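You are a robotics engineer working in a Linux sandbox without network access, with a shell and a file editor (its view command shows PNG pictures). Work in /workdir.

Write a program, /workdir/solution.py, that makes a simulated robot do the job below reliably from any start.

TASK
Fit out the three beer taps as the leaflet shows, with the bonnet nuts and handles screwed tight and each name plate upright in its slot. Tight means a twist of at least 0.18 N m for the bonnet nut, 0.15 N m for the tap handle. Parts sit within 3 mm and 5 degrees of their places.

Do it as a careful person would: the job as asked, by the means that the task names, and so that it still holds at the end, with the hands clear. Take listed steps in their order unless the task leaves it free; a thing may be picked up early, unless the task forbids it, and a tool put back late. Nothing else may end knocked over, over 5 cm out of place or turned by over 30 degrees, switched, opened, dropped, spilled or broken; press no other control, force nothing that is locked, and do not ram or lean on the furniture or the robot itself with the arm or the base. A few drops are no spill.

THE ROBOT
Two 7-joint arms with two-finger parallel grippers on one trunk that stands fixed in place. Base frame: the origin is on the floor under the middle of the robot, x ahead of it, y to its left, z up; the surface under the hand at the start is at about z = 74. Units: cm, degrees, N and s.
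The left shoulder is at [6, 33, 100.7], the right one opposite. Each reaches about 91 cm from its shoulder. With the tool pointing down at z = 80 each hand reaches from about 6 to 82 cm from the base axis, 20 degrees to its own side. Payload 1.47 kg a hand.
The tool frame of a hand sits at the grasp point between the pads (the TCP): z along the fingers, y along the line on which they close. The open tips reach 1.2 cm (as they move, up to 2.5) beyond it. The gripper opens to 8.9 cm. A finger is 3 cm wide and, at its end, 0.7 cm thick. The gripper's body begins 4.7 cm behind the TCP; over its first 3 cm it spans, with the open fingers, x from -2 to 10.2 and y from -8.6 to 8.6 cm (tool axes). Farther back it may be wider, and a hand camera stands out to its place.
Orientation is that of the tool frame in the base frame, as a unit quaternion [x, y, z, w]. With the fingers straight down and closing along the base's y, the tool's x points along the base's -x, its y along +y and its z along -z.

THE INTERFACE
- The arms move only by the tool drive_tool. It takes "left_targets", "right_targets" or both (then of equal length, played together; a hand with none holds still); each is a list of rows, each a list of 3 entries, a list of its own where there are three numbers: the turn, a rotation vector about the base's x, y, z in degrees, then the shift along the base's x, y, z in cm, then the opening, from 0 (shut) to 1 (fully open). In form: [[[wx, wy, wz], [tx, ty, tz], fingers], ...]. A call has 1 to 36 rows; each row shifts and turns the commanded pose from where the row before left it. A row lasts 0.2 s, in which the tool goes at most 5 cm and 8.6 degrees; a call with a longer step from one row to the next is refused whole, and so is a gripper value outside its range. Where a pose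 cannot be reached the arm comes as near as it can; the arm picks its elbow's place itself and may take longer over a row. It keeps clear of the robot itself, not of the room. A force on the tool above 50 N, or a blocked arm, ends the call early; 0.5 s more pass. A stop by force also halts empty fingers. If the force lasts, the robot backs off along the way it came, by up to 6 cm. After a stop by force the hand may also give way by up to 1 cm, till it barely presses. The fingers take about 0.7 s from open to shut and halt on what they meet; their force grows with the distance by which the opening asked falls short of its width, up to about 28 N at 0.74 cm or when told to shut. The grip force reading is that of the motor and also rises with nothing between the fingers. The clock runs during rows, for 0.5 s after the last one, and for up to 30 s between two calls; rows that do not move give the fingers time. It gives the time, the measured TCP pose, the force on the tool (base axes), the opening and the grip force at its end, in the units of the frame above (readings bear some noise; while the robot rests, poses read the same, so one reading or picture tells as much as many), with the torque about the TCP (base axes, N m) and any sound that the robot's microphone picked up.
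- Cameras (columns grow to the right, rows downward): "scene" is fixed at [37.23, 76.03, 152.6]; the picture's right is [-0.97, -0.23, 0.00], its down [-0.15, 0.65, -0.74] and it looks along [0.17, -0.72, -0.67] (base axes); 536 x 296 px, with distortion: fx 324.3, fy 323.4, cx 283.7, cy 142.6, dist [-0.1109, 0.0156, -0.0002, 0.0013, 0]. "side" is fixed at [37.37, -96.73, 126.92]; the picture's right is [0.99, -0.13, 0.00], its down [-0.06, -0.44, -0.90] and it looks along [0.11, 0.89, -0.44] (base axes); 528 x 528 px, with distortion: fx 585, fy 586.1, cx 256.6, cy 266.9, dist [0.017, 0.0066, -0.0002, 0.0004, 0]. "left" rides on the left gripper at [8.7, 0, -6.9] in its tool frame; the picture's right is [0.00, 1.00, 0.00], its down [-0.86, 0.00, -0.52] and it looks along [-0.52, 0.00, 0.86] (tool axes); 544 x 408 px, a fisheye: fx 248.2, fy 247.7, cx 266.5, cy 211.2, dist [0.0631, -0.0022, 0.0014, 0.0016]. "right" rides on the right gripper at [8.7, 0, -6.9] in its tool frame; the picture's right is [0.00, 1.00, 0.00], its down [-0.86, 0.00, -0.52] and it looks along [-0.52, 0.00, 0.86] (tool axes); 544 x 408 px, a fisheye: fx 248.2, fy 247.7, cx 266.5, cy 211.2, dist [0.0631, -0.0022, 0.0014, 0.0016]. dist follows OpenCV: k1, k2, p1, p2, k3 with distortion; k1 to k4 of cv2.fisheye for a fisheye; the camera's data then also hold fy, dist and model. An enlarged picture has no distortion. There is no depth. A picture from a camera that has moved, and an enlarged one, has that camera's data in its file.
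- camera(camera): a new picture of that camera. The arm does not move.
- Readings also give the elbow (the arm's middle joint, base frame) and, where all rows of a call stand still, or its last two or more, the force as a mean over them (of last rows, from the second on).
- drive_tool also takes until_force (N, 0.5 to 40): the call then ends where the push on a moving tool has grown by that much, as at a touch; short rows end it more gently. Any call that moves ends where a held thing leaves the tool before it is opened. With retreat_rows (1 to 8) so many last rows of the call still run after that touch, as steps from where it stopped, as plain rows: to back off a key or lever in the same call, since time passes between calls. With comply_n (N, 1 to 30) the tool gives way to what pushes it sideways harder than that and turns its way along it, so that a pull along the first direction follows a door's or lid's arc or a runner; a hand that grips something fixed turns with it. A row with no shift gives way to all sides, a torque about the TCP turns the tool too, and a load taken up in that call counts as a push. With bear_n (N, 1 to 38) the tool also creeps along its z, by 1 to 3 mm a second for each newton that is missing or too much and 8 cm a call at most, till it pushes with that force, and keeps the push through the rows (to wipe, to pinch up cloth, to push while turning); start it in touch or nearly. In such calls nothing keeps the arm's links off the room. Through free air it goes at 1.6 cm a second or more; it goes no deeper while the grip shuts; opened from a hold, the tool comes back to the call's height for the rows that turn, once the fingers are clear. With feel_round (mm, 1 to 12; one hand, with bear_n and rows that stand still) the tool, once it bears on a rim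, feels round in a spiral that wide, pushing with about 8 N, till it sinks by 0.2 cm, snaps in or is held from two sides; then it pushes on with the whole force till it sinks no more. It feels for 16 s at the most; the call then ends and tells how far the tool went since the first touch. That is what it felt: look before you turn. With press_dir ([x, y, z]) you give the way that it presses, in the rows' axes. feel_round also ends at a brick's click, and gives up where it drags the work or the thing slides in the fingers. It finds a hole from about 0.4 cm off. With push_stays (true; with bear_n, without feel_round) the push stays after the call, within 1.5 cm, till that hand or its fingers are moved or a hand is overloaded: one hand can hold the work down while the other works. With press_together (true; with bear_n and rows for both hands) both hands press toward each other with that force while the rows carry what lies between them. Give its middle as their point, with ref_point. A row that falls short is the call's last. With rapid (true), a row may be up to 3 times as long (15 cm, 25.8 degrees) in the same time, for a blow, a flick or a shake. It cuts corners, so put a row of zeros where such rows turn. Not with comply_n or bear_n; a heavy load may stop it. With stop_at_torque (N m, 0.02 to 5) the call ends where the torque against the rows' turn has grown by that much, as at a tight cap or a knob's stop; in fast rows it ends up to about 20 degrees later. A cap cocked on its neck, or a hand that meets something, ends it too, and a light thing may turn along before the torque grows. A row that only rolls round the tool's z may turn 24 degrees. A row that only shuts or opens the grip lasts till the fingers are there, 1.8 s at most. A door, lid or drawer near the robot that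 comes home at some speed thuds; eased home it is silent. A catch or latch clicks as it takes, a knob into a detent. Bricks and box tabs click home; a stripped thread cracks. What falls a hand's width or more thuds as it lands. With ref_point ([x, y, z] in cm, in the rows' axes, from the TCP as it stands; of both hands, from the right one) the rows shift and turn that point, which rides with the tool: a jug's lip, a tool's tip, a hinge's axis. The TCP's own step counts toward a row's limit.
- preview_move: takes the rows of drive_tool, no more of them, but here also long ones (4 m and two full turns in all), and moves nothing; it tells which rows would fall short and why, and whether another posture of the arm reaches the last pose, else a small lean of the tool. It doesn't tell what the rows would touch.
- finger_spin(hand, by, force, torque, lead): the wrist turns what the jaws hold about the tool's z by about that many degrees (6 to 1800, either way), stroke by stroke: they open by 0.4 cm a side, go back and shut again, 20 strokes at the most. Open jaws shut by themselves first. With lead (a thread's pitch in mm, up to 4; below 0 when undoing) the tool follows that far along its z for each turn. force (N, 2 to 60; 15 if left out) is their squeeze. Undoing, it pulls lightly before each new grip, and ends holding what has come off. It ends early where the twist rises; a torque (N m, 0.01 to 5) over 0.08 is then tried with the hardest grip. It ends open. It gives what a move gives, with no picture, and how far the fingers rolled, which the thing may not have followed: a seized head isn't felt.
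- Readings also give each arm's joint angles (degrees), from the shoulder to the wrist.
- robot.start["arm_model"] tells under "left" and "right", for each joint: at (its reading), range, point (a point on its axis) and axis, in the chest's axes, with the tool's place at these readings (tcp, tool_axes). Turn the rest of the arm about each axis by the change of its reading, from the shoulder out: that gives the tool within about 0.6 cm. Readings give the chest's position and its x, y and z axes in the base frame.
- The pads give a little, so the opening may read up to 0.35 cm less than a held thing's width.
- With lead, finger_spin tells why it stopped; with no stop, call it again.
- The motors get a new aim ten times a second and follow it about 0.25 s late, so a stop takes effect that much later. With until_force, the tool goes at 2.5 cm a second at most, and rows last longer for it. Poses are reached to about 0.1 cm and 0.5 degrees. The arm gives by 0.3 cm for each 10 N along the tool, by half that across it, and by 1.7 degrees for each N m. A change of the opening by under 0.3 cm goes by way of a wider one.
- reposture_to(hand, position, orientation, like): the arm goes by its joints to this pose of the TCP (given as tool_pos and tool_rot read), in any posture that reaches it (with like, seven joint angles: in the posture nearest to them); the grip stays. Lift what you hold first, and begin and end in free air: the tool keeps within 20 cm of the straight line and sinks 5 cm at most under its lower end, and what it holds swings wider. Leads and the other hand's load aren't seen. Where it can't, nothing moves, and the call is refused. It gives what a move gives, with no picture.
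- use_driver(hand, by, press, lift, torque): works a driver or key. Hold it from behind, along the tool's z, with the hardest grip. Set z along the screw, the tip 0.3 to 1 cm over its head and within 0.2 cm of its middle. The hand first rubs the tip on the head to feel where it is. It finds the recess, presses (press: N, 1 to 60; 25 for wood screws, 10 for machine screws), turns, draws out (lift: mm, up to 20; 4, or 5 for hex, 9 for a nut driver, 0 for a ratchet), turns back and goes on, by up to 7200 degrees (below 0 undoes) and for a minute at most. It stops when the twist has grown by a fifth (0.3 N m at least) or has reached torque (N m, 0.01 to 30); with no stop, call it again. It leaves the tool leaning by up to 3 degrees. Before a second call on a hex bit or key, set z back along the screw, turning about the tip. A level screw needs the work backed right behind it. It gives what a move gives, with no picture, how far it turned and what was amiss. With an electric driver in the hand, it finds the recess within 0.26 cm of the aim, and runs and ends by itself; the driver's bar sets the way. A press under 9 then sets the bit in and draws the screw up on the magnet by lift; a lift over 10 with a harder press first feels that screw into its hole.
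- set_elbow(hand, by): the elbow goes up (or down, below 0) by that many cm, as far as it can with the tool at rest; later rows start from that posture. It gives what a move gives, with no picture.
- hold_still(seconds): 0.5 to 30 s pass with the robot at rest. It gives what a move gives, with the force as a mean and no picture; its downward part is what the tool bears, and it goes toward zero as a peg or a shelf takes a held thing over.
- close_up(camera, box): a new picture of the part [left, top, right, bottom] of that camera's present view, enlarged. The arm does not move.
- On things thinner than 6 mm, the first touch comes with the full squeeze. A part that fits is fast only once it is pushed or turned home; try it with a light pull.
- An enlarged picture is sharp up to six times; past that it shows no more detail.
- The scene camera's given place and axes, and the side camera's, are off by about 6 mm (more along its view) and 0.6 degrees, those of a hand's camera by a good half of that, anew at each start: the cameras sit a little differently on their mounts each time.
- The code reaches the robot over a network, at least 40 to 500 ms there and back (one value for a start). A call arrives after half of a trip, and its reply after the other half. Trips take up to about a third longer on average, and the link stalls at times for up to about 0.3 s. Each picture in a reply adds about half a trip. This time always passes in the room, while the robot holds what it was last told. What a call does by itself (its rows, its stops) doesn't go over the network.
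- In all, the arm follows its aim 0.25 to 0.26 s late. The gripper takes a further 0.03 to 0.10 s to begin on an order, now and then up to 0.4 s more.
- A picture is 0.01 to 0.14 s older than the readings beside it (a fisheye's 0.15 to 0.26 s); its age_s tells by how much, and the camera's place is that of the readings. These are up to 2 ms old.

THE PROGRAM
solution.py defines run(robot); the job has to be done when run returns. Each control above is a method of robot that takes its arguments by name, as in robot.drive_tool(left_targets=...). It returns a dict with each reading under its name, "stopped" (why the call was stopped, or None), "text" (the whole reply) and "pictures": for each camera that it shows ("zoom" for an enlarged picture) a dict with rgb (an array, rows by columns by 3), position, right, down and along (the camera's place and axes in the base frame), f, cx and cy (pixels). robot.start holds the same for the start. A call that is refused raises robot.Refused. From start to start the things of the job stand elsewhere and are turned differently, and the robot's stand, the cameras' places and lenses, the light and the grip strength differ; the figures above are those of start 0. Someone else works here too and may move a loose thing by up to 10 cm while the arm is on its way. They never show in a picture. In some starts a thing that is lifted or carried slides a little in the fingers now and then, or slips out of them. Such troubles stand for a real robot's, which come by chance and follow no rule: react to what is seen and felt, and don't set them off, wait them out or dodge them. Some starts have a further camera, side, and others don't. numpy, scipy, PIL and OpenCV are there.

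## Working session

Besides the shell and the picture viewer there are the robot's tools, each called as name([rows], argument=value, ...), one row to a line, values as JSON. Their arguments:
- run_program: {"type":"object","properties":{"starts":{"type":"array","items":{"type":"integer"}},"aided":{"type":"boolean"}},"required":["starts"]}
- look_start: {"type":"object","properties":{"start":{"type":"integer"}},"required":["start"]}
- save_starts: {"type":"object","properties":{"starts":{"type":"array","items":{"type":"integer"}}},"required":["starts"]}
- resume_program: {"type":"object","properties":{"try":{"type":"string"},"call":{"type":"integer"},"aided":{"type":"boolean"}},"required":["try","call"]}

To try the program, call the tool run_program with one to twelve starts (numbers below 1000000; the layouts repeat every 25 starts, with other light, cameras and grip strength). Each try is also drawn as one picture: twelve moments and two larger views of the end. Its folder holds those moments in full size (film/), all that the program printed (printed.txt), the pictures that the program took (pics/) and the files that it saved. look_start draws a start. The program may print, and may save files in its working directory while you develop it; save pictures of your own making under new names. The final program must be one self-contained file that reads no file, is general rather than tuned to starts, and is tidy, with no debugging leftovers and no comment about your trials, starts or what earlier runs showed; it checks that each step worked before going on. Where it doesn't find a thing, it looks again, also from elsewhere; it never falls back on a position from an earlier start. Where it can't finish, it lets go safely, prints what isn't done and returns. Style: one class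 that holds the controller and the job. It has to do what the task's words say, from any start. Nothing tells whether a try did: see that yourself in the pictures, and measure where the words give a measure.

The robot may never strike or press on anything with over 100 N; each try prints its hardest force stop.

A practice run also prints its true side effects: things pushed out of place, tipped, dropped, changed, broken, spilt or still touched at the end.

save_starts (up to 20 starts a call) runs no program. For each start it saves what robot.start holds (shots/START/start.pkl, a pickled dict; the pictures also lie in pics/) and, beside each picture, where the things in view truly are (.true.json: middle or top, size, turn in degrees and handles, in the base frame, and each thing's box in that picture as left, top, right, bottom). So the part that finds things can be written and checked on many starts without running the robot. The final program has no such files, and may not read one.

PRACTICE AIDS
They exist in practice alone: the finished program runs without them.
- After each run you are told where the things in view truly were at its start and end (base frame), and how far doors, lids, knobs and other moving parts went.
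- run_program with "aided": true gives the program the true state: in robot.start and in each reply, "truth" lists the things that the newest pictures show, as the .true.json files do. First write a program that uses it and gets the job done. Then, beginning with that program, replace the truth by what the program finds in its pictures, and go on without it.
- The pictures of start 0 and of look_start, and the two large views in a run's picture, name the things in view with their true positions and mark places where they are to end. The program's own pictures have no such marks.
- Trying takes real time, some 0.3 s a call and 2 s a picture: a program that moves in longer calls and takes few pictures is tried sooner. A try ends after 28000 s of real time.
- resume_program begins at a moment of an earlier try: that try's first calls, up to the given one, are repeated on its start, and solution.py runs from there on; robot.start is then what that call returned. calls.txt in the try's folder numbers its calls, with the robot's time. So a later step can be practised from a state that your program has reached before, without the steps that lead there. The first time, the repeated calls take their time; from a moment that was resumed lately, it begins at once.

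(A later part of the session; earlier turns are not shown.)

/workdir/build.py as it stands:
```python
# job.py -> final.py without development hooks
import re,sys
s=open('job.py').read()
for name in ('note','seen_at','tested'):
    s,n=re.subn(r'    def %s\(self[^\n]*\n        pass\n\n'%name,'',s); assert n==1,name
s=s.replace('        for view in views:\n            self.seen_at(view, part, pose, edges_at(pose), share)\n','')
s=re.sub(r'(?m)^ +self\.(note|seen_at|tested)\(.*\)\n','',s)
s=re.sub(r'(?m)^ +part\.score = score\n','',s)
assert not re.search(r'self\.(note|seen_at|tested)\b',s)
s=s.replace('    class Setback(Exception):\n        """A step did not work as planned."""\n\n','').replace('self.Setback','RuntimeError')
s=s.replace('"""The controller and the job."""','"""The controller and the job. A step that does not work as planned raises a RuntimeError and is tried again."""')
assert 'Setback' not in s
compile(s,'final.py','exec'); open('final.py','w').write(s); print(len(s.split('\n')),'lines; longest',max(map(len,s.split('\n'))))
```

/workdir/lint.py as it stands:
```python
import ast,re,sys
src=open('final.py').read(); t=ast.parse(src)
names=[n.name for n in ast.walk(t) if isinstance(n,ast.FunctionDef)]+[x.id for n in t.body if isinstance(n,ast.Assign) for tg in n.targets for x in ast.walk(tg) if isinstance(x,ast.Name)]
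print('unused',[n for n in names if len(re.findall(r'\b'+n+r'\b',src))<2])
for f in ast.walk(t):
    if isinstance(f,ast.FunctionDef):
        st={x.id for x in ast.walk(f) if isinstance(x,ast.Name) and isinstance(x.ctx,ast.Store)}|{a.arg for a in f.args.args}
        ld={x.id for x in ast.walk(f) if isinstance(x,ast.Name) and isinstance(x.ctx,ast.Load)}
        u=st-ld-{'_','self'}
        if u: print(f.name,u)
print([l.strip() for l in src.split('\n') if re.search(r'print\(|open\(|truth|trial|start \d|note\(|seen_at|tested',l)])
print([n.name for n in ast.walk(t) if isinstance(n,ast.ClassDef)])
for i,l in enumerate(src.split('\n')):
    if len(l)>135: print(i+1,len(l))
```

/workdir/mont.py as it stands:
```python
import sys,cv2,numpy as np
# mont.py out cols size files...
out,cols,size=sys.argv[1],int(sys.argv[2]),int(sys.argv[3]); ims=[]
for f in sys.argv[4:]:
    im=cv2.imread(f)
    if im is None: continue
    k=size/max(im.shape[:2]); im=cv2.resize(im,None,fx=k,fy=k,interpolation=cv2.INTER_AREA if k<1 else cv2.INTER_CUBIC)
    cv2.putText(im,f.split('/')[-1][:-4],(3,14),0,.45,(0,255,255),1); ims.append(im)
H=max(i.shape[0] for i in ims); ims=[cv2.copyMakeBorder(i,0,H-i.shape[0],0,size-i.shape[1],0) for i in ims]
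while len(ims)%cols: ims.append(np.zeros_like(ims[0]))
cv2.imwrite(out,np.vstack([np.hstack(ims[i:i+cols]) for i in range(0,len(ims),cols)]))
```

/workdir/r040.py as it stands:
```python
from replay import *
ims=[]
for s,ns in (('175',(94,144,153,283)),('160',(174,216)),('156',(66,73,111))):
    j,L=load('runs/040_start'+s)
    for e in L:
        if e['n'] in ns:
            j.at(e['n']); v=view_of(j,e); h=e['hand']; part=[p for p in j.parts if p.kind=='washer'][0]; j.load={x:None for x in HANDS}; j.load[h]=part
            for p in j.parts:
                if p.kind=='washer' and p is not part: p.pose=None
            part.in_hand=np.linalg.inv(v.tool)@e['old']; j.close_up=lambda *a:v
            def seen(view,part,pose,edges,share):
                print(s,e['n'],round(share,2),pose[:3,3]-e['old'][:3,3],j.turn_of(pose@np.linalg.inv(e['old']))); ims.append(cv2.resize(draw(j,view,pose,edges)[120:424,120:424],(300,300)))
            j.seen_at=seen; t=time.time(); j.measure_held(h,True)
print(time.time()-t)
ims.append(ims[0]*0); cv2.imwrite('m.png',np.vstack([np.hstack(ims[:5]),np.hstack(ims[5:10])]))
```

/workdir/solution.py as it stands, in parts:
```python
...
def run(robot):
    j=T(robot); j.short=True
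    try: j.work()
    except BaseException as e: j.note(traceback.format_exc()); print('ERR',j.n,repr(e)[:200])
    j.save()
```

View /workdir/m.png

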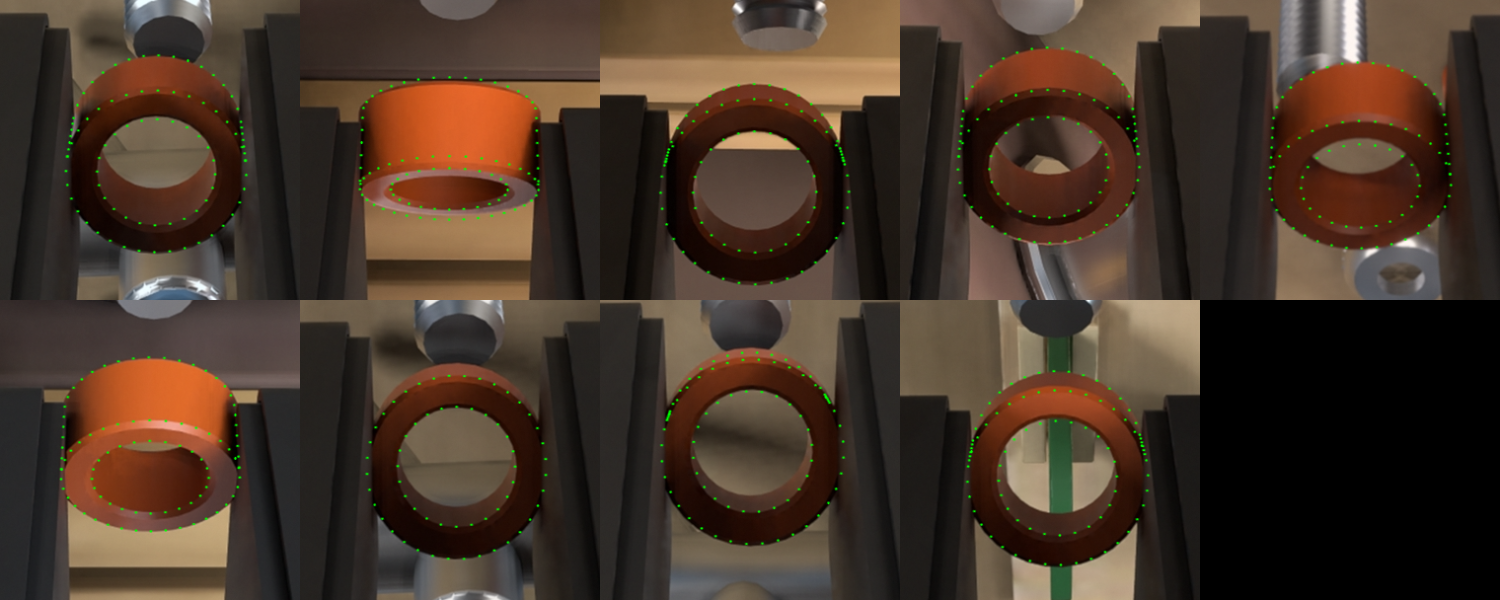

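```bash
cd /workdir && sed -i 's/(\*range(30, 91, 10), \*range(-80, -29, 10)) \* knocked/(30, -30, 40, -40, 50, -50, 60, -60, 70, -70, 80, -80) * knocked/' job.py && grep -n "\* knocked" job.py && timeout 200 python3 r040.py && cp job.py job_v12.py && python3 build.py && python3 lint.py; timeout 300 python3 t16.py 3 | tail -8; cp final.py final_v12.py; cp final.py solution.py; wc -l solution.py; grep -c "^class " solution.py; grep -n "open(\|pickle\|imwrite\|truth\|self.note\|seen_at" solution.py; tail -30 solution.py
```

```text
1225:        for turn in (0, 5, -5, 10, -10, 16, -16, 23, -23) + (30, -30, 40, -40, 50, -50, 60, -60, 70, -70, 80, -80) * knocked:
175 94 0.98 [ 0.03 -0.21  0.12] [-15.61   0.38  -0.4 ]
175 144 0.97 [ 0.1  -0.02 -0.07] [ 0.04 13.25 -0.05]
175 153 0.98 [0.12 0.02 0.67] [  2.03 -62.58   0.13]
175 283 0.98 [0.05 0.07 0.04] [ 7.65 -4.38  0.07]
160 174 0.93 [ 0.04 -0.07  0.14] [ 1.37 -1.41 -0.  ]
160 216 0.94 [ 0.06  0.   -0.  ] [ 0.09 -2.03 -0.01]
156 66 1.0 [ 0.01 -0.45  0.18] [-40.13   1.48  -0.52]
156 73 1.0 [ 0.01 -0.08  0.24] [-27.93   0.09  -0.02]
156 111 1.0 [ 0.04 -0.46  0.2 ] [-38.41   0.27  -0.13]
0.7366869449615479
2140 lines; longest 134
unused ['run', '__init__']
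['def misses(trial):', 'pose = place(trial)', 'print("Nothing is fitted: %s." % trouble)', 'print("Not done: the %s%s (%s)." % (kind, " of the %s tap" % tap if tap else "", trouble))']
['TapFitter']
3 63s sim 502 free collar [ 4.85 11.6   0.5 ] | down collar [-26.   6.] | free washer [-9.55 30.5   0.4 ] | down washer [-20.  -6.] | R | R
2139 solution.py
1
1021:        self.note_fixtures(views)
1029:        self.note_fixtures(views + close)
        if trouble:
            print("Nothing is fitted: %s." % trouble)
            return
        for part in self.parts:
            part.doubted = part.pose is None
        self.clear_doubts()
        self.clear_the_way(behind=True)
        undone = {}
        for kind, tap in self.steps():
            needed = [("rail", None)] if kind == "plate" else [(other, tap) for other in RINGS]
            if any(step in undone for step in needed):
                trouble = "the part under it is missing"
            else:
                part = self.choose_part(kind, tap)
                trouble = self.attempt(self.fit_part, part, tap)
                part.given_up = bool(trouble)
            if trouble:
                undone[kind, tap] = trouble
            else:
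                self.missed = {hand: [] for hand in HANDS}
            if kind == "rail":
                self.clear_the_way(behind=False)
        for hand in HANDS:
            self.attempt(self.park, hand, tries=3)
        for (kind, tap), trouble in undone.items():
            print("Not done: the %s%s (%s)." % (kind, " of the %s tap" % tap if tap else "", trouble))


def run(robot):
    TapFitter(robot).work()
```

run_program(starts=[187,188,189,190,191,192,193,194,195,196,197,198])

```text
start 187: the program ran to its end; ended at 1277 s after 532 calls; force stops 0; side effects: none; picture: runs/041_start187/film.png
truly, at the start (base frame, cm): slotted oak rail middle [41.5, 10.9, 74.8], turned -124.0 degrees; ball washer middle [43.4, 29.5, 74.4], turned 14.0 degrees; lever collar middle [47.5, 55.0, 74.5], turned 95.0 degrees; name plate middle [62.0, -31.0, 77.6], turned -90.0 degrees; ball washer middle [33.8, 37.7, 74.4], turned -60.0 degrees; lever collar middle [40.0, 45.2, 74.5], turned 30.0 degrees; name plate middle [52.0, -21.0, 77.6], turned -90.0 degrees; ball washer middle [49.0, 36.3, 74.4], turned -2.0 degrees; lever collar middle [52.7, 50.4, 74.5], turned -119.0 degrees; name plate middle [57.0, -26.0, 77.6], turned -90.0 degrees; bonnet nut middle [73.3, -8.5, 75.0], turned 114.0 degrees; tap handle middle [42.5, 36.6, 78.7], turned -63.0 degrees; bonnet nut middle [41.3, -12.9, 75.0], turned -31.0 degrees; tap handle middle [61.1, 30.4, 79.6], turned 105.0 degrees; bonnet nut middle [72.0, -19.8, 75.0], turned -125.0 degrees; tap handle middle [54.6, 35.8, 79.6], turned -142.0 degrees
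truly, at the end (base frame, cm): slotted oak rail middle [59.6, 6.1, 84.8], turned -90.0 degrees; ball washer middle [51.8, -3.9, 83.2], turned 0.0 degrees; lever collar middle [51.8, 16.0, 84.5], turned 94.0 degrees; name plate middle [59.6, 16.0, 87.0], turned 90.0 degrees; ball washer middle [51.8, 16.0, 83.2], turned -60.0 degrees; lever collar middle [51.8, -4.0, 84.5], turned 31.0 degrees; name plate middle [59.7, 6.1, 87.0], turned -90.0 degrees; ball washer middle [51.7, 6.0, 83.2], turned 13.0 degrees; lever collar middle [51.9, 6.1, 84.5], turned -120.0 degrees; name plate middle [59.7, -3.9, 87.0], turned -90.0 degrees; bonnet nut middle [51.8, 16.0, 83.0], turned 78.0 degrees; tap handle middle [51.8, 16.0, 89.8], turned -80.0 degrees; bonnet nut middle [51.8, 6.0, 83.0], turned -51.0 degrees; tap handle middle [51.8, 6.0, 89.8], turned 88.0 degrees; bonnet nut middle [51.8, -4.0, 83.0], turned -149.0 degrees; tap handle middle [51.8, -4.0, 89.8], turned -157.0 degrees

start 188: the program ran to its end; ended at 1198 s after 499 calls; force stops 0; side effects: none; picture: runs/041_start188/film.png
truly, at the start (base frame, cm): slotted oak rail middle [33.9, 15.8, 74.8], turned -87.0 degrees; ball washer middle [25.9, 44.5, 74.4], turned 110.0 degrees; lever collar middle [28.0, 55.0, 74.5], turned -69.0 degrees; name plate middle [57.0, -26.0, 77.6], turned -90.0 degrees; ball washer middle [59.5, 50.4, 74.4], turned 17.0 degrees; lever collar middle [41.0, 24.3, 74.5], turned -180.0 degrees; name plate middle [47.0, -16.0, 77.6], turned -90.0 degrees; ball washer middle [45.5, 25.6, 74.4], turned 141.0 degrees; lever collar middle [41.0, 46.0, 74.5], turned -33.0 degrees; name plate middle [52.0, -21.0, 77.6], turned -90.0 degrees; bonnet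 nut middle [64.4, -29.1, 75.0], turned -126.0 degrees; tap handle middle [38.1, 36.8, 78.7], turned -35.0 degrees; bonnet nut middle [64.4, 13.2, 75.0], turned 48.0 degrees; tap handle middle [34.2, 47.5, 78.7], turned 113.0 degrees; bonnet nut middle [42.9, -24.9, 75.0], turned -10.0 degrees; tap handle middle [55.0, 55.2, 78.7], turned 56.0 degrees
truly, at the end (base frame, cm): slotted oak rail middle [54.7, 11.0, 84.8], turned -90.0 degrees; ball washer middle [46.7, 11.0, 83.2], turned 127.0 degrees; lever collar middle [46.8, 21.0, 84.5], turned -70.0 degrees; name plate middle [54.7, 21.0, 87.0], turned 90.0 degrees; ball washer middle [46.8, 21.0, 83.2], turned 32.0 degrees; lever collar middle [46.8, 0.9, 84.5], turned -179.0 degrees; name plate middle [54.7, 11.0, 87.0], turned -90.0 degrees; ball washer middle [46.9, 1.0, 83.2], turned 138.0 degrees; lever collar middle [46.8, 11.0, 84.5], turned -34.0 degrees; name plate middle [54.7, 1.0, 87.0], turned -90.0 degrees; bonnet nut middle [46.8, 1.0, 83.0], turned -165.0 degrees; tap handle middle [46.8, 21.0, 89.8], turned -54.0 degrees; bonnet nut middle [46.8, 21.0, 83.0], turned 26.0 degrees; tap handle middle [46.8, 11.0, 89.8], turned 93.0 degrees; bonnet nut middle [46.8, 11.0, 83.0], turned -35.0 degrees; tap handle middle [46.8, 1.0, 89.8], turned 39.0 degrees

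start 189: the program ran to its end; ended at 1649 s after 696 calls; force stops 0; side effects: none; picture: runs/041_start189/film.png
truly, at the start (base frame, cm): slotted oak rail middle [44.5, 15.6, 74.8], turned -88.0 degrees; ball washer middle [55.2, 60.3, 74.4], turned 141.0 degrees; lever collar middle [60.9, 30.6, 74.5], turned 179.0 degrees; name plate middle [72.0, -21.0, 77.6], turned -90.0 degrees; ball washer middle [59.7, 18.0, 74.4], turned 76.0 degrees; lever collar middle [55.0, 23.5, 74.5], turned -152.0 degrees; name plate middle [62.0, -11.0, 77.6], turned -90.0 degrees; ball washer middle [59.7, 41.6, 74.4], turned -137.0 degrees; lever collar middle [52.0, 30.2, 74.5], turned 96.0 degrees; name plate middle [67.0, -16.0, 77.6], turned -90.0 degrees; bonnet nut middle [80.0, -3.5, 75.0], turned -107.0 degrees; tap handle middle [55.3, 48.2, 78.7], turned -48.0 degrees; bonnet nut middle [55.5, 14.0, 75.0], turned -177.0 degrees; tap handle middle [63.0, 34.6, 78.7], turned 8.0 degrees; bonnet nut middle [52.6, -2.6, 75.0], turned 52.0 degrees; tap handle middle [43.9, 50.9, 78.7], turned -178.0 degrees
truly, at the end (base frame, cm): slotted oak rail middle [69.6, 16.1, 84.8], turned -90.0 degrees; ball washer middle [61.9, 26.0, 83.2], turned 141.0 degrees; lever collar middle [61.8, 16.0, 84.5], turned 3.0 degrees; name plate middle [69.6, 26.0, 87.0], turned -90.0 degrees; ball washer middle [61.7, 6.0, 83.2], turned 85.0 degrees; lever collar middle [61.8, 6.1, 84.5], turned -152.0 degrees; name plate middle [69.7, 16.1, 87.0], turned -90.0 degrees; ball washer middle [61.8, 16.0, 83.2], turned -138.0 degrees; lever collar middle [61.7, 26.0, 84.5], turned 177.0 degrees; name plate middle [69.6, 6.1, 87.0], turned -90.0 degrees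; bonnet nut middle [61.8, 6.0, 83.0], turned -130.0 degrees; tap handle middle [61.8, 26.0, 89.8], turned -68.0 degrees; bonnet nut middle [61.8, 26.0, 83.0], turned 160.0 degrees; tap handle middle [61.8, 16.0, 89.8], turned -14.0 degrees; bonnet nut middle [61.8, 16.0, 83.0], turned 27.0 degrees; tap handle middle [61.8, 6.0, 89.8], turned 27.0 degrees

start 190: the program ran to its end; ended at 1371 s after 516 calls; force stops 0; side effects: none; picture: runs/041_start190/film.png
truly, at the start (base frame, cm): slotted oak rail middle [39.6, 13.7, 74.8], turned -93.0 degrees; ball washer middle [68.1, 52.9, 74.4], turned -146.0 degrees; lever collar middle [45.4, 44.5, 74.5], turned -63.0 degrees; name plate middle [67.0, -31.0, 77.6], turned -90.0 degrees; ball washer middle [37.2, 41.9, 74.4], turned -20.0 degrees; lever collar middle [54.3, 24.5, 74.5], turned -43.0 degrees; name plate middle [57.0, -21.0, 77.6], turned -90.0 degrees; ball washer middle [51.6, 50.3, 74.4], turned 37.0 degrees; lever collar middle [48.4, 14.2, 74.5], turned -64.0 degrees; name plate middle [62.0, -26.0, 77.6], turned -90.0 degrees; bonnet nut middle [49.5, -6.9, 75.0], turned 112.0 degrees; tap handle middle [47.1, 37.4, 78.7], turned 113.0 degrees; bonnet nut middle [83.7, -3.5, 75.0], turned 175.0 degrees; tap handle middle [75.3, -1.6, 78.7], turned -83.0 degrees; bonnet nut middle [80.8, -13.1, 75.0], turned 141.0 degrees; tap handle middle [72.9, 29.9, 75.2], turned 79.0 degrees
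truly, at the end (base frame, cm): slotted oak rail middle [64.7, 5.9, 84.8], turned -90.0 degrees; ball washer middle [56.8, 16.1, 83.2], turned -146.0 degrees; lever collar middle [56.8, 15.9, 84.5], turned -65.0 degrees; name plate middle [64.7, 16.0, 87.0], turned -90.0 degrees; ball washer middle [56.7, -4.0, 83.2], turned -19.0 degrees; lever collar middle [56.8, 6.1, 84.5], turned -43.0 degrees; name plate middle [64.7, 6.0, 87.0], turned -90.0 degrees; ball washer middle [56.8, 5.9, 83.2], turned 37.0 degrees; lever collar middle [56.8, -4.0, 84.5], turned -64.0 degrees; name plate middle [64.8, -4.1, 87.0], turned -90.0 degrees; bonnet nut middle [56.8, 6.0, 83.0], turned 89.0 degrees; tap handle middle [56.8, 16.0, 89.8], turned 91.0 degrees; bonnet nut middle [56.8, 16.0, 83.0], turned 151.0 degrees; tap handle middle [56.8, 6.0, 89.8], turned -92.0 degrees; bonnet nut middle [56.8, -4.0, 83.0], turned 129.0 degrees; tap handle middle [56.8, -4.0, 89.8], turned -68.0 degrees

start 191: the program ran to its end; ended at 1147 s after 536 calls; force stops 0; side effects: none; picture: runs/041_start191/film.png
truly, at the start (base frame, cm): slotted oak rail middle [37.0, -11.2, 74.8], turned 90.0 degrees; ball washer middle [37.0, 26.1, 74.4], turned -135.0 degrees; name plate middle [62.0, -36.0, 77.6], turned -90.0 degrees; ball washer middle [42.6, 9.6, 74.4], turned -179.0 degrees; lever collar middle [48.2, 42.7, 74.5], turned -26.0 degrees; name plate middle [52.0, -26.0, 77.6], turned -90.0 degrees; ball washer middle [39.8, 15.0, 74.4], turned 94.0 degrees; lever collar middle [44.4, 2.5, 74.5], turned -126.0 degrees; name plate middle [57.0, -31.0, 77.6], turned -90.0 degrees; bonnet nut middle [44.0, -35.0, 75.0], turned 141.0 degrees;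 tap handle middle [41.2, 31.1, 78.7], turned 54.0 degrees; bonnet nut middle [49.9, -5.5, 75.0], turned 116.0 degrees; tap handle middle [66.6, 9.4, 78.7], turned -90.0 degrees; bonnet nut middle [69.8, -27.6, 75.0], turned -152.0 degrees; tap handle middle [32.6, 13.2, 78.7], turned -91.0 degrees
truly, at the end (base frame, cm): slotted oak rail middle [59.7, 1.1, 84.8], turned 90.0 degrees; ball washer middle [51.9, 11.1, 83.2], turned -135.0 degrees; lever collar middle [51.8, -9.0, 84.5], turned 138.0 degrees; name plate middle [59.7, 11.1, 87.0], turned -90.0 degrees; ball washer middle [51.7, -9.0, 83.2], turned 177.0 degrees; lever collar middle [51.8, 10.9, 84.5], turned -26.0 degrees; name plate middle [59.7, 1.0, 87.0], turned -90.0 degrees; ball washer middle [51.8, 1.0, 83.2], turned 90.0 degrees; lever collar middle [51.8, 1.0, 84.5], turned -126.0 degrees; name plate middle [59.7, -9.0, 87.0], turned -90.0 degrees; bonnet nut middle [51.8, -9.0, 83.0], turned 120.0 degrees; tap handle middle [51.8, 11.0, 89.8], turned 19.0 degrees; bonnet nut middle [51.8, 11.0, 83.0], turned 93.0 degrees; tap handle middle [51.8, 1.0, 89.8], turned -111.0 degrees; bonnet nut middle [51.8, 1.0, 83.0], turned -174.0 degrees; tap handle middle [51.8, -9.0, 89.8], turned -108.0 degrees

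start 192: the program ran to its end; ended at 1404 s after 617 calls; force stops 0; side effects: none; picture: runs/041_start192/film.png
truly, at the start (base frame, cm): slotted oak rail middle [40.3, 11.7, 74.8], turned -87.0 degrees; ball washer middle [31.9, 5.1, 74.4], turned -171.0 degrees; lever collar middle [64.8, 22.7, 74.5], turned -11.0 degrees; name plate middle [62.0, -31.0, 77.6], turned -90.0 degrees; ball washer middle [54.4, 12.4, 74.4], turned -71.0 degrees; lever collar middle [46.7, 48.8, 74.5], turned 19.0 degrees; name plate middle [52.0, -21.0, 77.6], turned -90.0 degrees; ball washer middle [41.6, 44.8, 74.4], turned 132.0 degrees; lever collar middle [28.5, 25.9, 74.5], turned -21.0 degrees; name plate middle [57.0, -26.0, 77.6], turned -90.0 degrees; bonnet nut middle [65.5, -18.5, 75.0], turned 35.0 degrees; tap handle middle [49.7, 25.2, 78.7], turned 134.0 degrees; bonnet nut middle [49.7, 0.5, 75.0], turned 160.0 degrees; tap handle middle [47.1, 44.1, 78.7], turned 161.0 degrees; bonnet nut middle [54.2, -44.4, 75.0], turned 123.0 degrees; tap handle middle [56.0, 36.0, 79.6], turned -68.0 degrees
truly, at the end (base frame, cm): slotted oak rail middle [59.6, 6.1, 84.8], turned -90.0 degrees; ball washer middle [51.7, -4.0, 83.2], turned -176.0 degrees; lever collar middle [51.7, -4.0, 84.5], turned -10.0 degrees; name plate middle [59.7, 16.1, 87.0], turned 90.0 degrees; ball washer middle [51.8, 6.1, 83.2], turned -73.0 degrees; lever collar middle [51.8, 16.0, 84.5], turned 18.0 degrees; name plate middle [59.7, 6.0, 87.0], turned -90.0 degrees; ball washer middle [51.7, 16.0, 83.2], turned 132.0 degrees; lever collar middle [51.8, 6.1, 84.5], turned -20.0 degrees; name plate middle [59.7, -4.0, 87.0], turned -90.0 degrees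; bonnet nut middle [51.8, 6.0, 83.0], turned 13.0 degrees; tap handle middle [51.8, 16.0, 89.8], turned 111.0 degrees; bonnet nut middle [51.8, 16.0, 83.0], turned 137.0 degrees; tap handle middle [51.8, 6.0, 89.8], turned 145.0 degrees; bonnet nut middle [51.8, -4.0, 83.0], turned 102.0 degrees; tap handle middle [51.8, -4.0, 89.8], turned -85.0 degrees

start 193: the program ran to its end; ended at 1719 s after 647 calls; force stops 0; side effects: none; picture: runs/041_start193/film.png
truly, at the start (base frame, cm): slotted oak rail middle [63.3, -4.3, 74.8], turned -93.0 degrees; ball washer middle [75.1, 22.2, 74.4], turned 102.0 degrees; lever collar middle [40.8, 32.1, 74.5], turned 81.0 degrees; name plate middle [72.0, -46.0, 77.6], turned -90.0 degrees; ball washer middle [56.7, 7.4, 74.4], turned 154.0 degrees; lever collar middle [43.7, -1.0, 74.5], turned 153.0 degrees; name plate middle [62.0, -36.0, 77.6], turned -90.0 degrees; ball washer middle [53.4, 1.7, 74.4], turned -72.0 degrees; lever collar middle [75.0, 7.4, 74.5], turned -53.0 degrees; name plate middle [67.0, -41.0, 77.6], turned -90.0 degrees; bonnet nut middle [54.8, -31.2, 75.0], turned 16.0 degrees; tap handle middle [69.0, 19.8, 79.6], turned 176.0 degrees; bonnet nut middle [80.3, -33.8, 75.0], turned 15.0 degrees; tap handle middle [44.9, 24.1, 78.7], turned -138.0 degrees; bonnet nut middle [53.3, -14.1, 75.0], turned 15.0 degrees; tap handle middle [56.7, 29.8, 78.7], turned -88.0 degrees
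truly, at the end (base frame, cm): slotted oak rail middle [69.7, -9.0, 84.8], turned -90.0 degrees; lever collar middle [61.9, 1.0, 84.5], turned 109.0 degrees; name plate middle [69.7, 0.9, 87.0], turned -90.0 degrees; ball washer middle [61.8, -19.0, 83.2], turned 156.0 degrees; lever collar middle [61.8, -19.0, 84.5], turned 153.0 degrees; name plate middle [69.7, -9.0, 87.0], turned -90.0 degrees; ball washer middle [61.8, -8.9, 83.2], turned -71.0 degrees; name plate middle [69.6, -19.0, 87.0], turned -90.0 degrees; bonnet nut middle [61.8, 1.0, 83.0], turned -8.0 degrees; tap handle middle [61.8, 1.0, 89.8], turned 160.0 degrees; bonnet nut middle [61.8, -9.0, 83.0], turned -5.0 degrees; tap handle middle [61.8, -9.0, 89.8], turned -153.0 degrees; bonnet nut middle [61.8, -19.0, 83.0], turned -22.0 degrees; tap handle middle [61.8, -19.0, 89.8], turned 136.0 degrees

start 194: the program ran to its end; ended at 1354 s after 563 calls; force stops 0; side effects: none; picture: runs/041_start194/film.png
truly, at the start (base frame, cm): slotted oak rail middle [40.6, 21.1, 74.8], turned -89.0 degrees; ball washer middle [39.5, 52.0, 74.4], turned -55.0 degrees; name plate middle [67.0, -21.0, 77.6], turned -90.0 degrees; lever collar middle [47.5, 43.7, 74.5], turned 136.0 degrees; name plate middle [57.0, -11.0, 77.6], turned -90.0 degrees; ball washer middle [38.2, 46.1, 74.4], turned -163.0 degrees; lever collar middle [52.4, 23.8, 74.5], turned -161.0 degrees; name plate middle [62.0, -16.0, 77.6], turned -90.0 degrees; bonnet nut middle [77.7, 17.1, 75.0], turned 98.0 degrees; tap handle middle [63.6, 61.6, 78.7], turned 154.0 degrees; bonnet nut middle [47.8, -2.5, 75.0], turned 40.0 degrees; tap handle middle [55.0, 48.1, 78.7], turned 25.0 degrees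; bonnet nut middle [84.3, -6.5, 75.0], turned 180.0 degrees; tap handle middle [50.3, 53.9, 78.7], turned 172.0 degrees
truly, at the end (base frame, cm): slotted oak rail middle [64.8, 16.0, 84.8], turned -90.0 degrees; ball washer middle [56.8, 26.1, 83.2], turned -69.0 degrees; lever collar middle [56.9, 6.1, 84.5], turned -151.0 degrees; name plate middle [64.8, 26.0, 87.0], turned -89.0 degrees; ball washer middle [56.9, 6.1, 83.2], turned -30.0 degrees; lever collar middle [56.9, 26.0, 84.5], turned 135.0 degrees; name plate middle [64.7, 16.1, 87.0], turned -91.0 degrees; ball washer middle [56.8, 16.1, 83.2], turned 179.0 degrees; lever collar middle [56.8, 16.1, 84.5], turned -160.0 degrees; name plate middle [64.7, 6.1, 87.0], turned -90.0 degrees; bonnet nut middle [56.8, 26.0, 83.0], turned 76.0 degrees; tap handle middle [56.8, 26.0, 89.8], turned 138.0 degrees; bonnet nut middle [56.8, 16.0, 83.0], turned 18.0 degrees; tap handle middle [56.8, 16.0, 89.8], turned 7.0 degrees; bonnet nut middle [56.8, 6.0, 83.0], turned 159.0 degrees; tap handle middle [56.8, 6.0, 89.8], turned 153.0 degrees

start 195: the program ran to its end; ended at 1256 s after 520 calls; force stops 0; side effects: none; picture: runs/041_start195/film.png
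truly, at the start (base frame, cm): slotted oak rail middle [36.4, -0.8, 74.8], turned 80.0 degrees; ball washer middle [68.6, 7.8, 74.4], turned 24.0 degrees; lever collar middle [46.2, 31.6, 74.5], turned -9.0 degrees; name plate middle [62.0, -26.0, 77.6], turned -90.0 degrees; ball washer middle [39.8, 21.3, 74.4], turned -7.0 degrees; lever collar middle [41.1, 25.1, 74.5], turned 50.0 degrees; name plate middle [52.0, -16.0, 77.6], turned -90.0 degrees; ball washer middle [45.4, 41.6, 74.4], turned -147.0 degrees; lever collar middle [40.1, 41.8, 74.5], turned -121.0 degrees; name plate middle [57.0, -21.0, 77.6], turned -90.0 degrees; bonnet nut middle [47.9, -16.5, 75.0], turned -44.0 degrees; tap handle middle [57.0, 40.0, 79.6], turned 62.0 degrees; bonnet nut middle [52.5, 6.7, 75.0], turned 96.0 degrees; tap handle middle [45.6, 53.1, 78.7], turned -123.0 degrees; bonnet nut middle [49.4, -5.8, 75.0], turned 124.0 degrees; tap handle middle [33.0, 29.5, 78.7], turned -140.0 degrees
truly, at the end (base frame, cm): slotted oak rail middle [59.7, 11.0, 84.8], turned 90.0 degrees; ball washer middle [51.8, 1.1, 83.2], turned 9.0 degrees; lever collar middle [51.8, 11.1, 84.5], turned -11.0 degrees; name plate middle [59.6, 21.0, 87.0], turned -90.0 degrees; ball washer middle [51.8, 11.0, 83.2], turned -6.0 degrees; lever collar middle [51.9, 1.1, 84.5], turned 47.0 degrees; name plate middle [59.5, 11.0, 87.0], turned -90.0 degrees; ball washer middle [51.7, 21.1, 83.2], turned -147.0 degrees; lever collar middle [51.8, 21.0, 84.5], turned -121.0 degrees; name plate middle [59.8, 1.0, 87.0], turned -90.0 degrees; bonnet nut middle [51.8, 1.0, 83.0], turned -67.0 degrees; tap handle middle [51.8, 21.0, 89.8], turned 41.0 degrees; bonnet nut middle [51.8, 21.0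, 83.0], turned 68.0 degrees; tap handle middle [51.8, 11.0, 89.8], turned -142.0 degrees; bonnet nut middle [51.8, 11.0, 83.0], turned 103.0 degrees; tap handle middle [51.8, 1.0, 89.8], turned -156.0 degrees

start 196: the program ran to its end; ended at 1059 s after 497 calls; force stops 0; side effects: none; picture: runs/041_start196/film.png
truly, at the start (base frame, cm): slotted oak rail middle [38.7, -21.3, 74.8], turned -104.0 degrees; ball washer middle [40.5, 48.1, 74.4], turned 120.0 degrees; lever collar middle [71.2, 4.5, 74.5], turned -112.0 degrees; name plate middle [62.0, -36.0, 77.6], turned -90.0 degrees; ball washer middle [58.9, 43.1, 74.4], turned -90.0 degrees; lever collar middle [46.2, 10.8, 74.5], turned -100.0 degrees; name plate middle [52.0, -26.0, 77.6], turned -90.0 degrees; ball washer middle [42.7, 15.6, 74.4], turned -72.0 degrees; lever collar middle [33.4, 17.4, 74.5], turned 46.0 degrees; name plate middle [57.0, -31.0, 77.6], turned -90.0 degrees; bonnet nut middle [50.5, -12.3, 75.0], turned -124.0 degrees; tap handle middle [41.6, 30.0, 78.7], turned -103.0 degrees; bonnet nut middle [71.0, -11.0, 75.0], turned 75.0 degrees; tap handle middle [33.3, 11.0, 78.7], turned -43.0 degrees; bonnet nut middle [46.6, -42.7, 75.0], turned -13.0 degrees; tap handle middle [33.5, 33.8, 78.7], turned 82.0 degrees
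truly, at the end (base frame, cm): slotted oak rail middle [59.8, 1.1, 84.8], turned -90.0 degrees; lever collar middle [51.8, -8.9, 84.5], turned -117.0 degrees; name plate middle [59.7, 11.1, 87.0], turned -90.0 degrees; ball washer middle [51.7, 1.0, 83.2], turned -91.0 degrees; lever collar middle [51.8, 0.9, 84.5], turned -99.0 degrees; name plate middle [59.8, 1.0, 87.0], turned -90.0 degrees; ball washer middle [51.9, -9.0, 83.2], turned -73.0 degrees; lever collar middle [51.8, 11.0, 84.5], turned 47.0 degrees; name plate middle [59.7, -9.0, 87.0], turned -90.0 degrees; bonnet nut middle [51.8, 1.0, 83.0], turned -147.0 degrees; tap handle middle [51.8, 11.0, 89.8], turned -124.0 degrees; bonnet nut middle [51.8, 11.0, 83.0], turned 52.0 degrees; tap handle middle [51.8, 1.0, 89.8], turned -60.0 degrees; bonnet nut middle [51.8, -9.0, 83.0], turned -22.0 degrees; tap handle middle [51.8, -9.0, 89.8], turned 67.0 degrees

start 197: the program ran to its end; ended at 1255 s after 559 calls; force stops 0; side effects: none; picture: runs/041_start197/film.png
truly, at the start (base frame, cm): slotted oak rail middle [40.6, 1.4, 74.8], turned -95.0 degrees; ball washer middle [48.8, 18.1, 74.4], turned -25.0 degrees; lever collar middle [33.5, 14.5, 74.5], turned -131.0 degrees; name plate middle [62.0, -31.0, 77.6], turned -90.0 degrees; ball washer middle [32.9, 32.9, 74.4], turned -111.0 degrees; lever collar middle [51.2, 12.7, 74.5], turned -102.0 degrees; name plate middle [52.0, -21.0, 77.6], turned -90.0 degrees; ball washer middle [59.6, 47.4, 74.4], turned 104.0 degrees; lever collar middle [48.4, 22.2, 74.5], turned -138.0 degrees; name plate middle [57.0, -26.0, 77.6], turned -90.0 degrees; bonnet nut middle [48.8, 0.4, 75.0], turned 59.0 degrees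; tap handle middle [38.2, 31.8, 78.7], turned -148.0 degrees; bonnet nut middle [66.1, -23.5, 75.0], turned 80.0 degrees; tap handle middle [53.4, 44.6, 79.6], turned 30.0 degrees; bonnet nut middle [31.5, -3.3, 75.0], turned 125.0 degrees; tap handle middle [43.5, 29.3, 78.7], turned 159.0 degrees
truly, at the end (base frame, cm): slotted oak rail middle [59.8, 6.0, 84.8], turned -90.0 degrees; ball washer middle [51.9, -4.0, 83.2], turned -25.0 degrees; lever collar middle [51.9, 6.1, 84.5], turned -132.0 degrees; name plate middle [59.8, 15.9, 87.0], turned 89.0 degrees; ball washer middle [51.9, 6.0, 83.2], turned -111.0 degrees; lever collar middle [51.9, -4.0, 84.5], turned -90.0 degrees; name plate middle [59.8, 6.0, 87.0], turned -90.0 degrees; ball washer middle [51.8, 16.0, 83.2], turned 116.0 degrees; lever collar middle [51.7, 16.1, 84.5], turned -139.0 degrees; name plate middle [59.8, -4.0, 87.0], turned -90.0 degrees; bonnet nut middle [51.8, 16.0, 83.0], turned 37.0 degrees; tap handle middle [51.8, 16.0, 89.8], turned -165.0 degrees; bonnet nut middle [51.8, -4.0, 83.0], turned 56.0 degrees; tap handle middle [51.8, 6.0, 89.8], turned 11.0 degrees; bonnet nut middle [51.8, 6.0, 83.0], turned 103.0 degrees; tap handle middle [51.8, -4.0, 89.8], turned 142.0 degrees

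start 198: the program ran to its end; ended at 1292 s after 559 calls; force stops 0; side effects: none; picture: runs/041_start198/film.png
truly, at the start (base frame, cm): slotted oak rail middle [43.1, 18.4, 74.8], turned -91.0 degrees; ball washer middle [36.6, 44.9, 74.4], turned -86.0 degrees; lever collar middle [36.1, 20.2, 74.5], turned -1.0 degrees; name plate middle [67.0, -21.0, 77.6], turned -90.0 degrees; ball washer middle [51.1, 57.7, 74.4], turned 161.0 degrees; lever collar middle [38.1, 40.9, 74.5], turned 56.0 degrees; name plate middle [57.0, -11.0, 77.6], turned -90.0 degrees; ball washer middle [35.4, 27.5, 74.4], turned -139.0 degrees; lever collar middle [38.4, 55.1, 74.5], turned -144.0 degrees; name plate middle [62.0, -16.0, 77.6], turned -90.0 degrees; bonnet nut middle [82.8, -25.6, 75.0], turned 54.0 degrees; tap handle middle [55.9, 33.3, 78.7], turned -177.0 degrees; bonnet nut middle [35.5, 8.4, 75.0], turned -23.0 degrees; tap handle middle [77.0, 16.4, 78.7], turned 170.0 degrees; tap handle middle [57.4, 23.5, 78.7], turned 34.0 degrees
truly, at the end (base frame, cm): slotted oak rail middle [64.7, 16.1, 84.8], turned -90.0 degrees; ball washer middle [56.9, 16.1, 83.2], turned -84.0 degrees; lever collar middle [56.8, 6.1, 84.5], turned 0.0 degrees; name plate middle [64.6, 26.0, 87.0], turned -89.0 degrees; ball washer middle [56.8, 25.9, 83.2], turned 176.0 degrees; lever collar middle [56.8, 16.1, 84.5], turned 55.0 degrees; name plate middle [64.7, 16.1, 87.0], turned -90.0 degrees; ball washer middle [56.8, 6.1, 83.2], turned -154.0 degrees; lever collar middle [56.8, 26.0, 84.5], turned -144.0 degrees; name plate middle [64.7, 6.0, 87.0], turned -90.0 degrees; bonnet nut middle [56.8, 6.0, 83.0], turned 17.0 degrees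; tap handle middle [56.8, 26.0, 89.8], turned 162.0 degrees; bonnet nut middle [56.8, 26.0, 83.0], turned -46.0 degrees; tap handle middle [56.8, 16.0, 89.8], turned 148.0 degrees; bonnet nut middle [56.8, 16.0, 83.0], turned 11.0 degrees; tap handle middle [56.8, 6.0, 89.8], turned 17.0 degrees
```

```bash
cd /workdir; for s in $(seq 187 198); do d=runs/041_start$s; echo "== $s printed: [$(cat $d/printed.txt 2>/dev/null | head -5)]"; done; ls runs/041_start193 runs/041_start193/film; grep -n "finger_spin" runs/041_start193/calls.txt | cut -c1-400 | head -12; cat orange.py
```

```text
== 187 printed: []
== 188 printed: []
== 189 printed: []
== 190 printed: []
== 191 printed: []
== 192 printed: []
== 193 printed: []
== 194 printed: []
== 195 printed: []
== 196 printed: []
== 197 printed: []
== 198 printed: []
runs/041_start193:
calls.txt
film
film.png
pics
printed.txt
solution.py

runs/041_start193/film:
00_0s.png
01_41s.png
02_83s.png
03_153s.png
04_262s.png
05_374s.png
06_533s.png
07_748s.png
08_1044s.png
09_1276s.png
10_1493s.png
11_1719s.png
356:356 887.5 s finger_spin
357:357 939.3 s finger_spin
358:358 976.6 s finger_spin
412:412 1115.3 s finger_spin
465:465 1276.2 s finger_spin
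466:466 1289.1 s finger_spin
559:559 1514.6 s finger_spin
601:601 1616.0 s finger_spin
644:644 1713.7 s finger_spin
import sys,glob,cv2,numpy as np,subprocess
fs=[]
for run in sys.argv[1:]:
    for f in sorted(glob.glob(run+'/pics/*_zoom.png'),key=lambda f:int(f.split('/')[-1].split('_')[0])):
        im=cv2.imread(f); h=cv2.cvtColor(im,cv2.COLOR_BGR2HSV); n=h.shape[0]; c=h[n//3:2*n//3,n//3:2*n//3]
        if ((c[...,0]>=4)&(c[...,0]<13)&(c[...,1]>150)).mean()>0.1: fs.append(f)
print(len(fs)); subprocess.run(['python3','mont.py','m.png','7','200']+fs)
```

View /workdir/runs/041_start193/film.png

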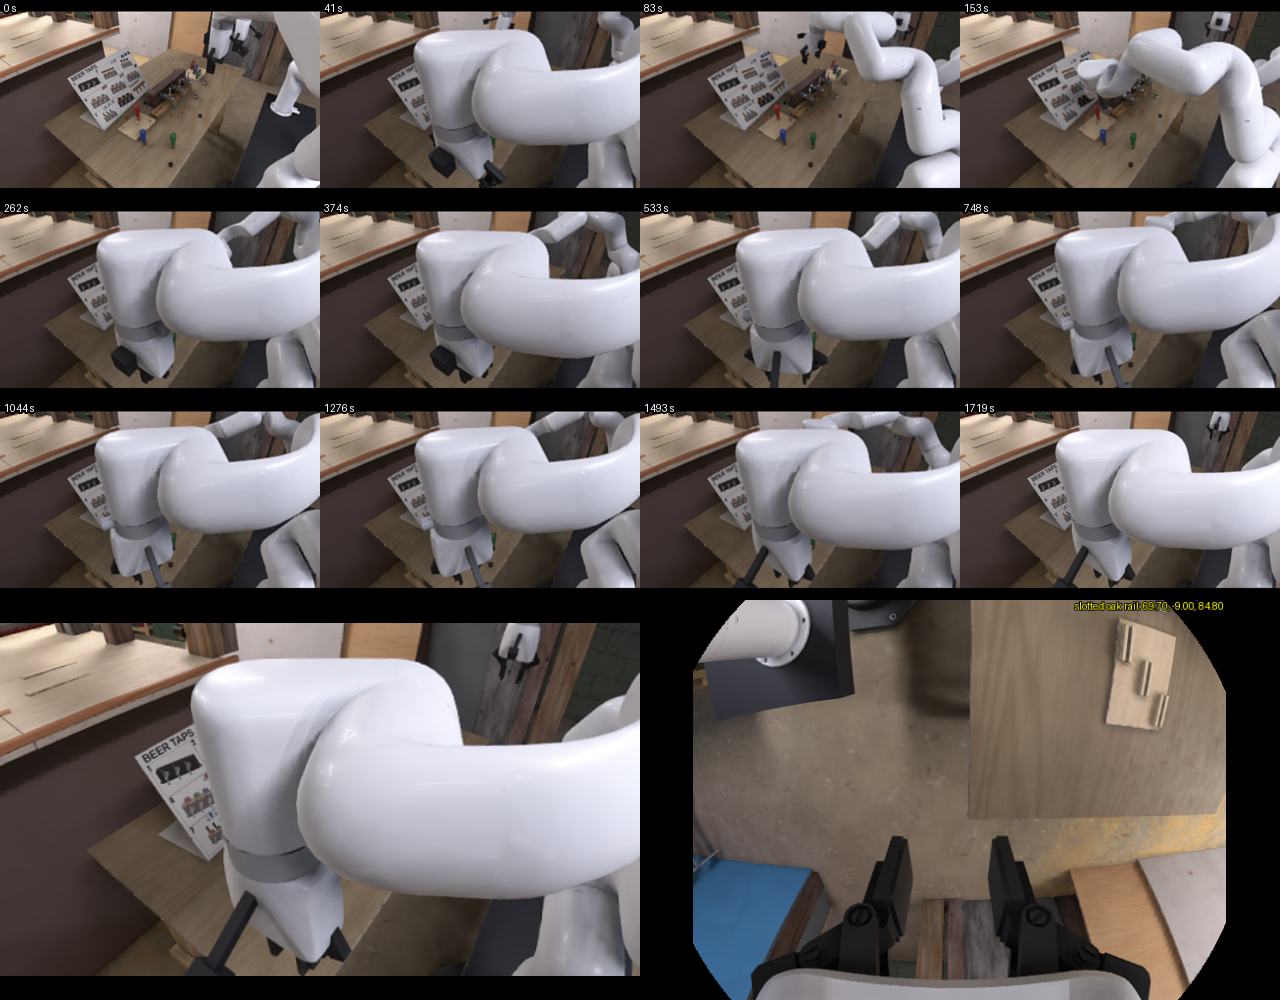

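```bash
cd /workdir && python3 orange.py runs/041_start193 && cp m.png m193w.png && python3 orange.py runs/041_start196 && cp m.png m196w.png; python3 - <<'E'
import glob,subprocess
fs=sorted(glob.glob('runs/041_start193/pics/*_zoom.png'),key=lambda f:int(f.split('/')[-1].split('_')[0]))
print(len(fs),[f.split('/')[-1].split('_')[0] for f in fs])
subprocess.run(['python3','mont.py','m193c.png','8','190']+fs[-48:])
E
```

```text
18
11
89 ['029', '033', '037', '045', '049', '053', '057', '061', '076', '081', '085', '088', '092', '095', '099', '108', '115', '119', '121', '130', '139', '142', '148', '156', '166', '169', '174', '181', '190', '193', '196', '204', '212', '224', '229', '233', '243', '247', '250', '257', '263', '265', '274', '279', '281', '290', '295', '299', '308', '313', '317', '326', '332', '334', '342', '347', '349', '357', '362', '406', '408', '417', '422', '463', '466', '474', '479', '519', '522', '531', '536', '539', '547', '553', '556', '564', '569', '572', '579', '584', '615', '617', '624', '629', '658', '660', '668', '673', '702']
```

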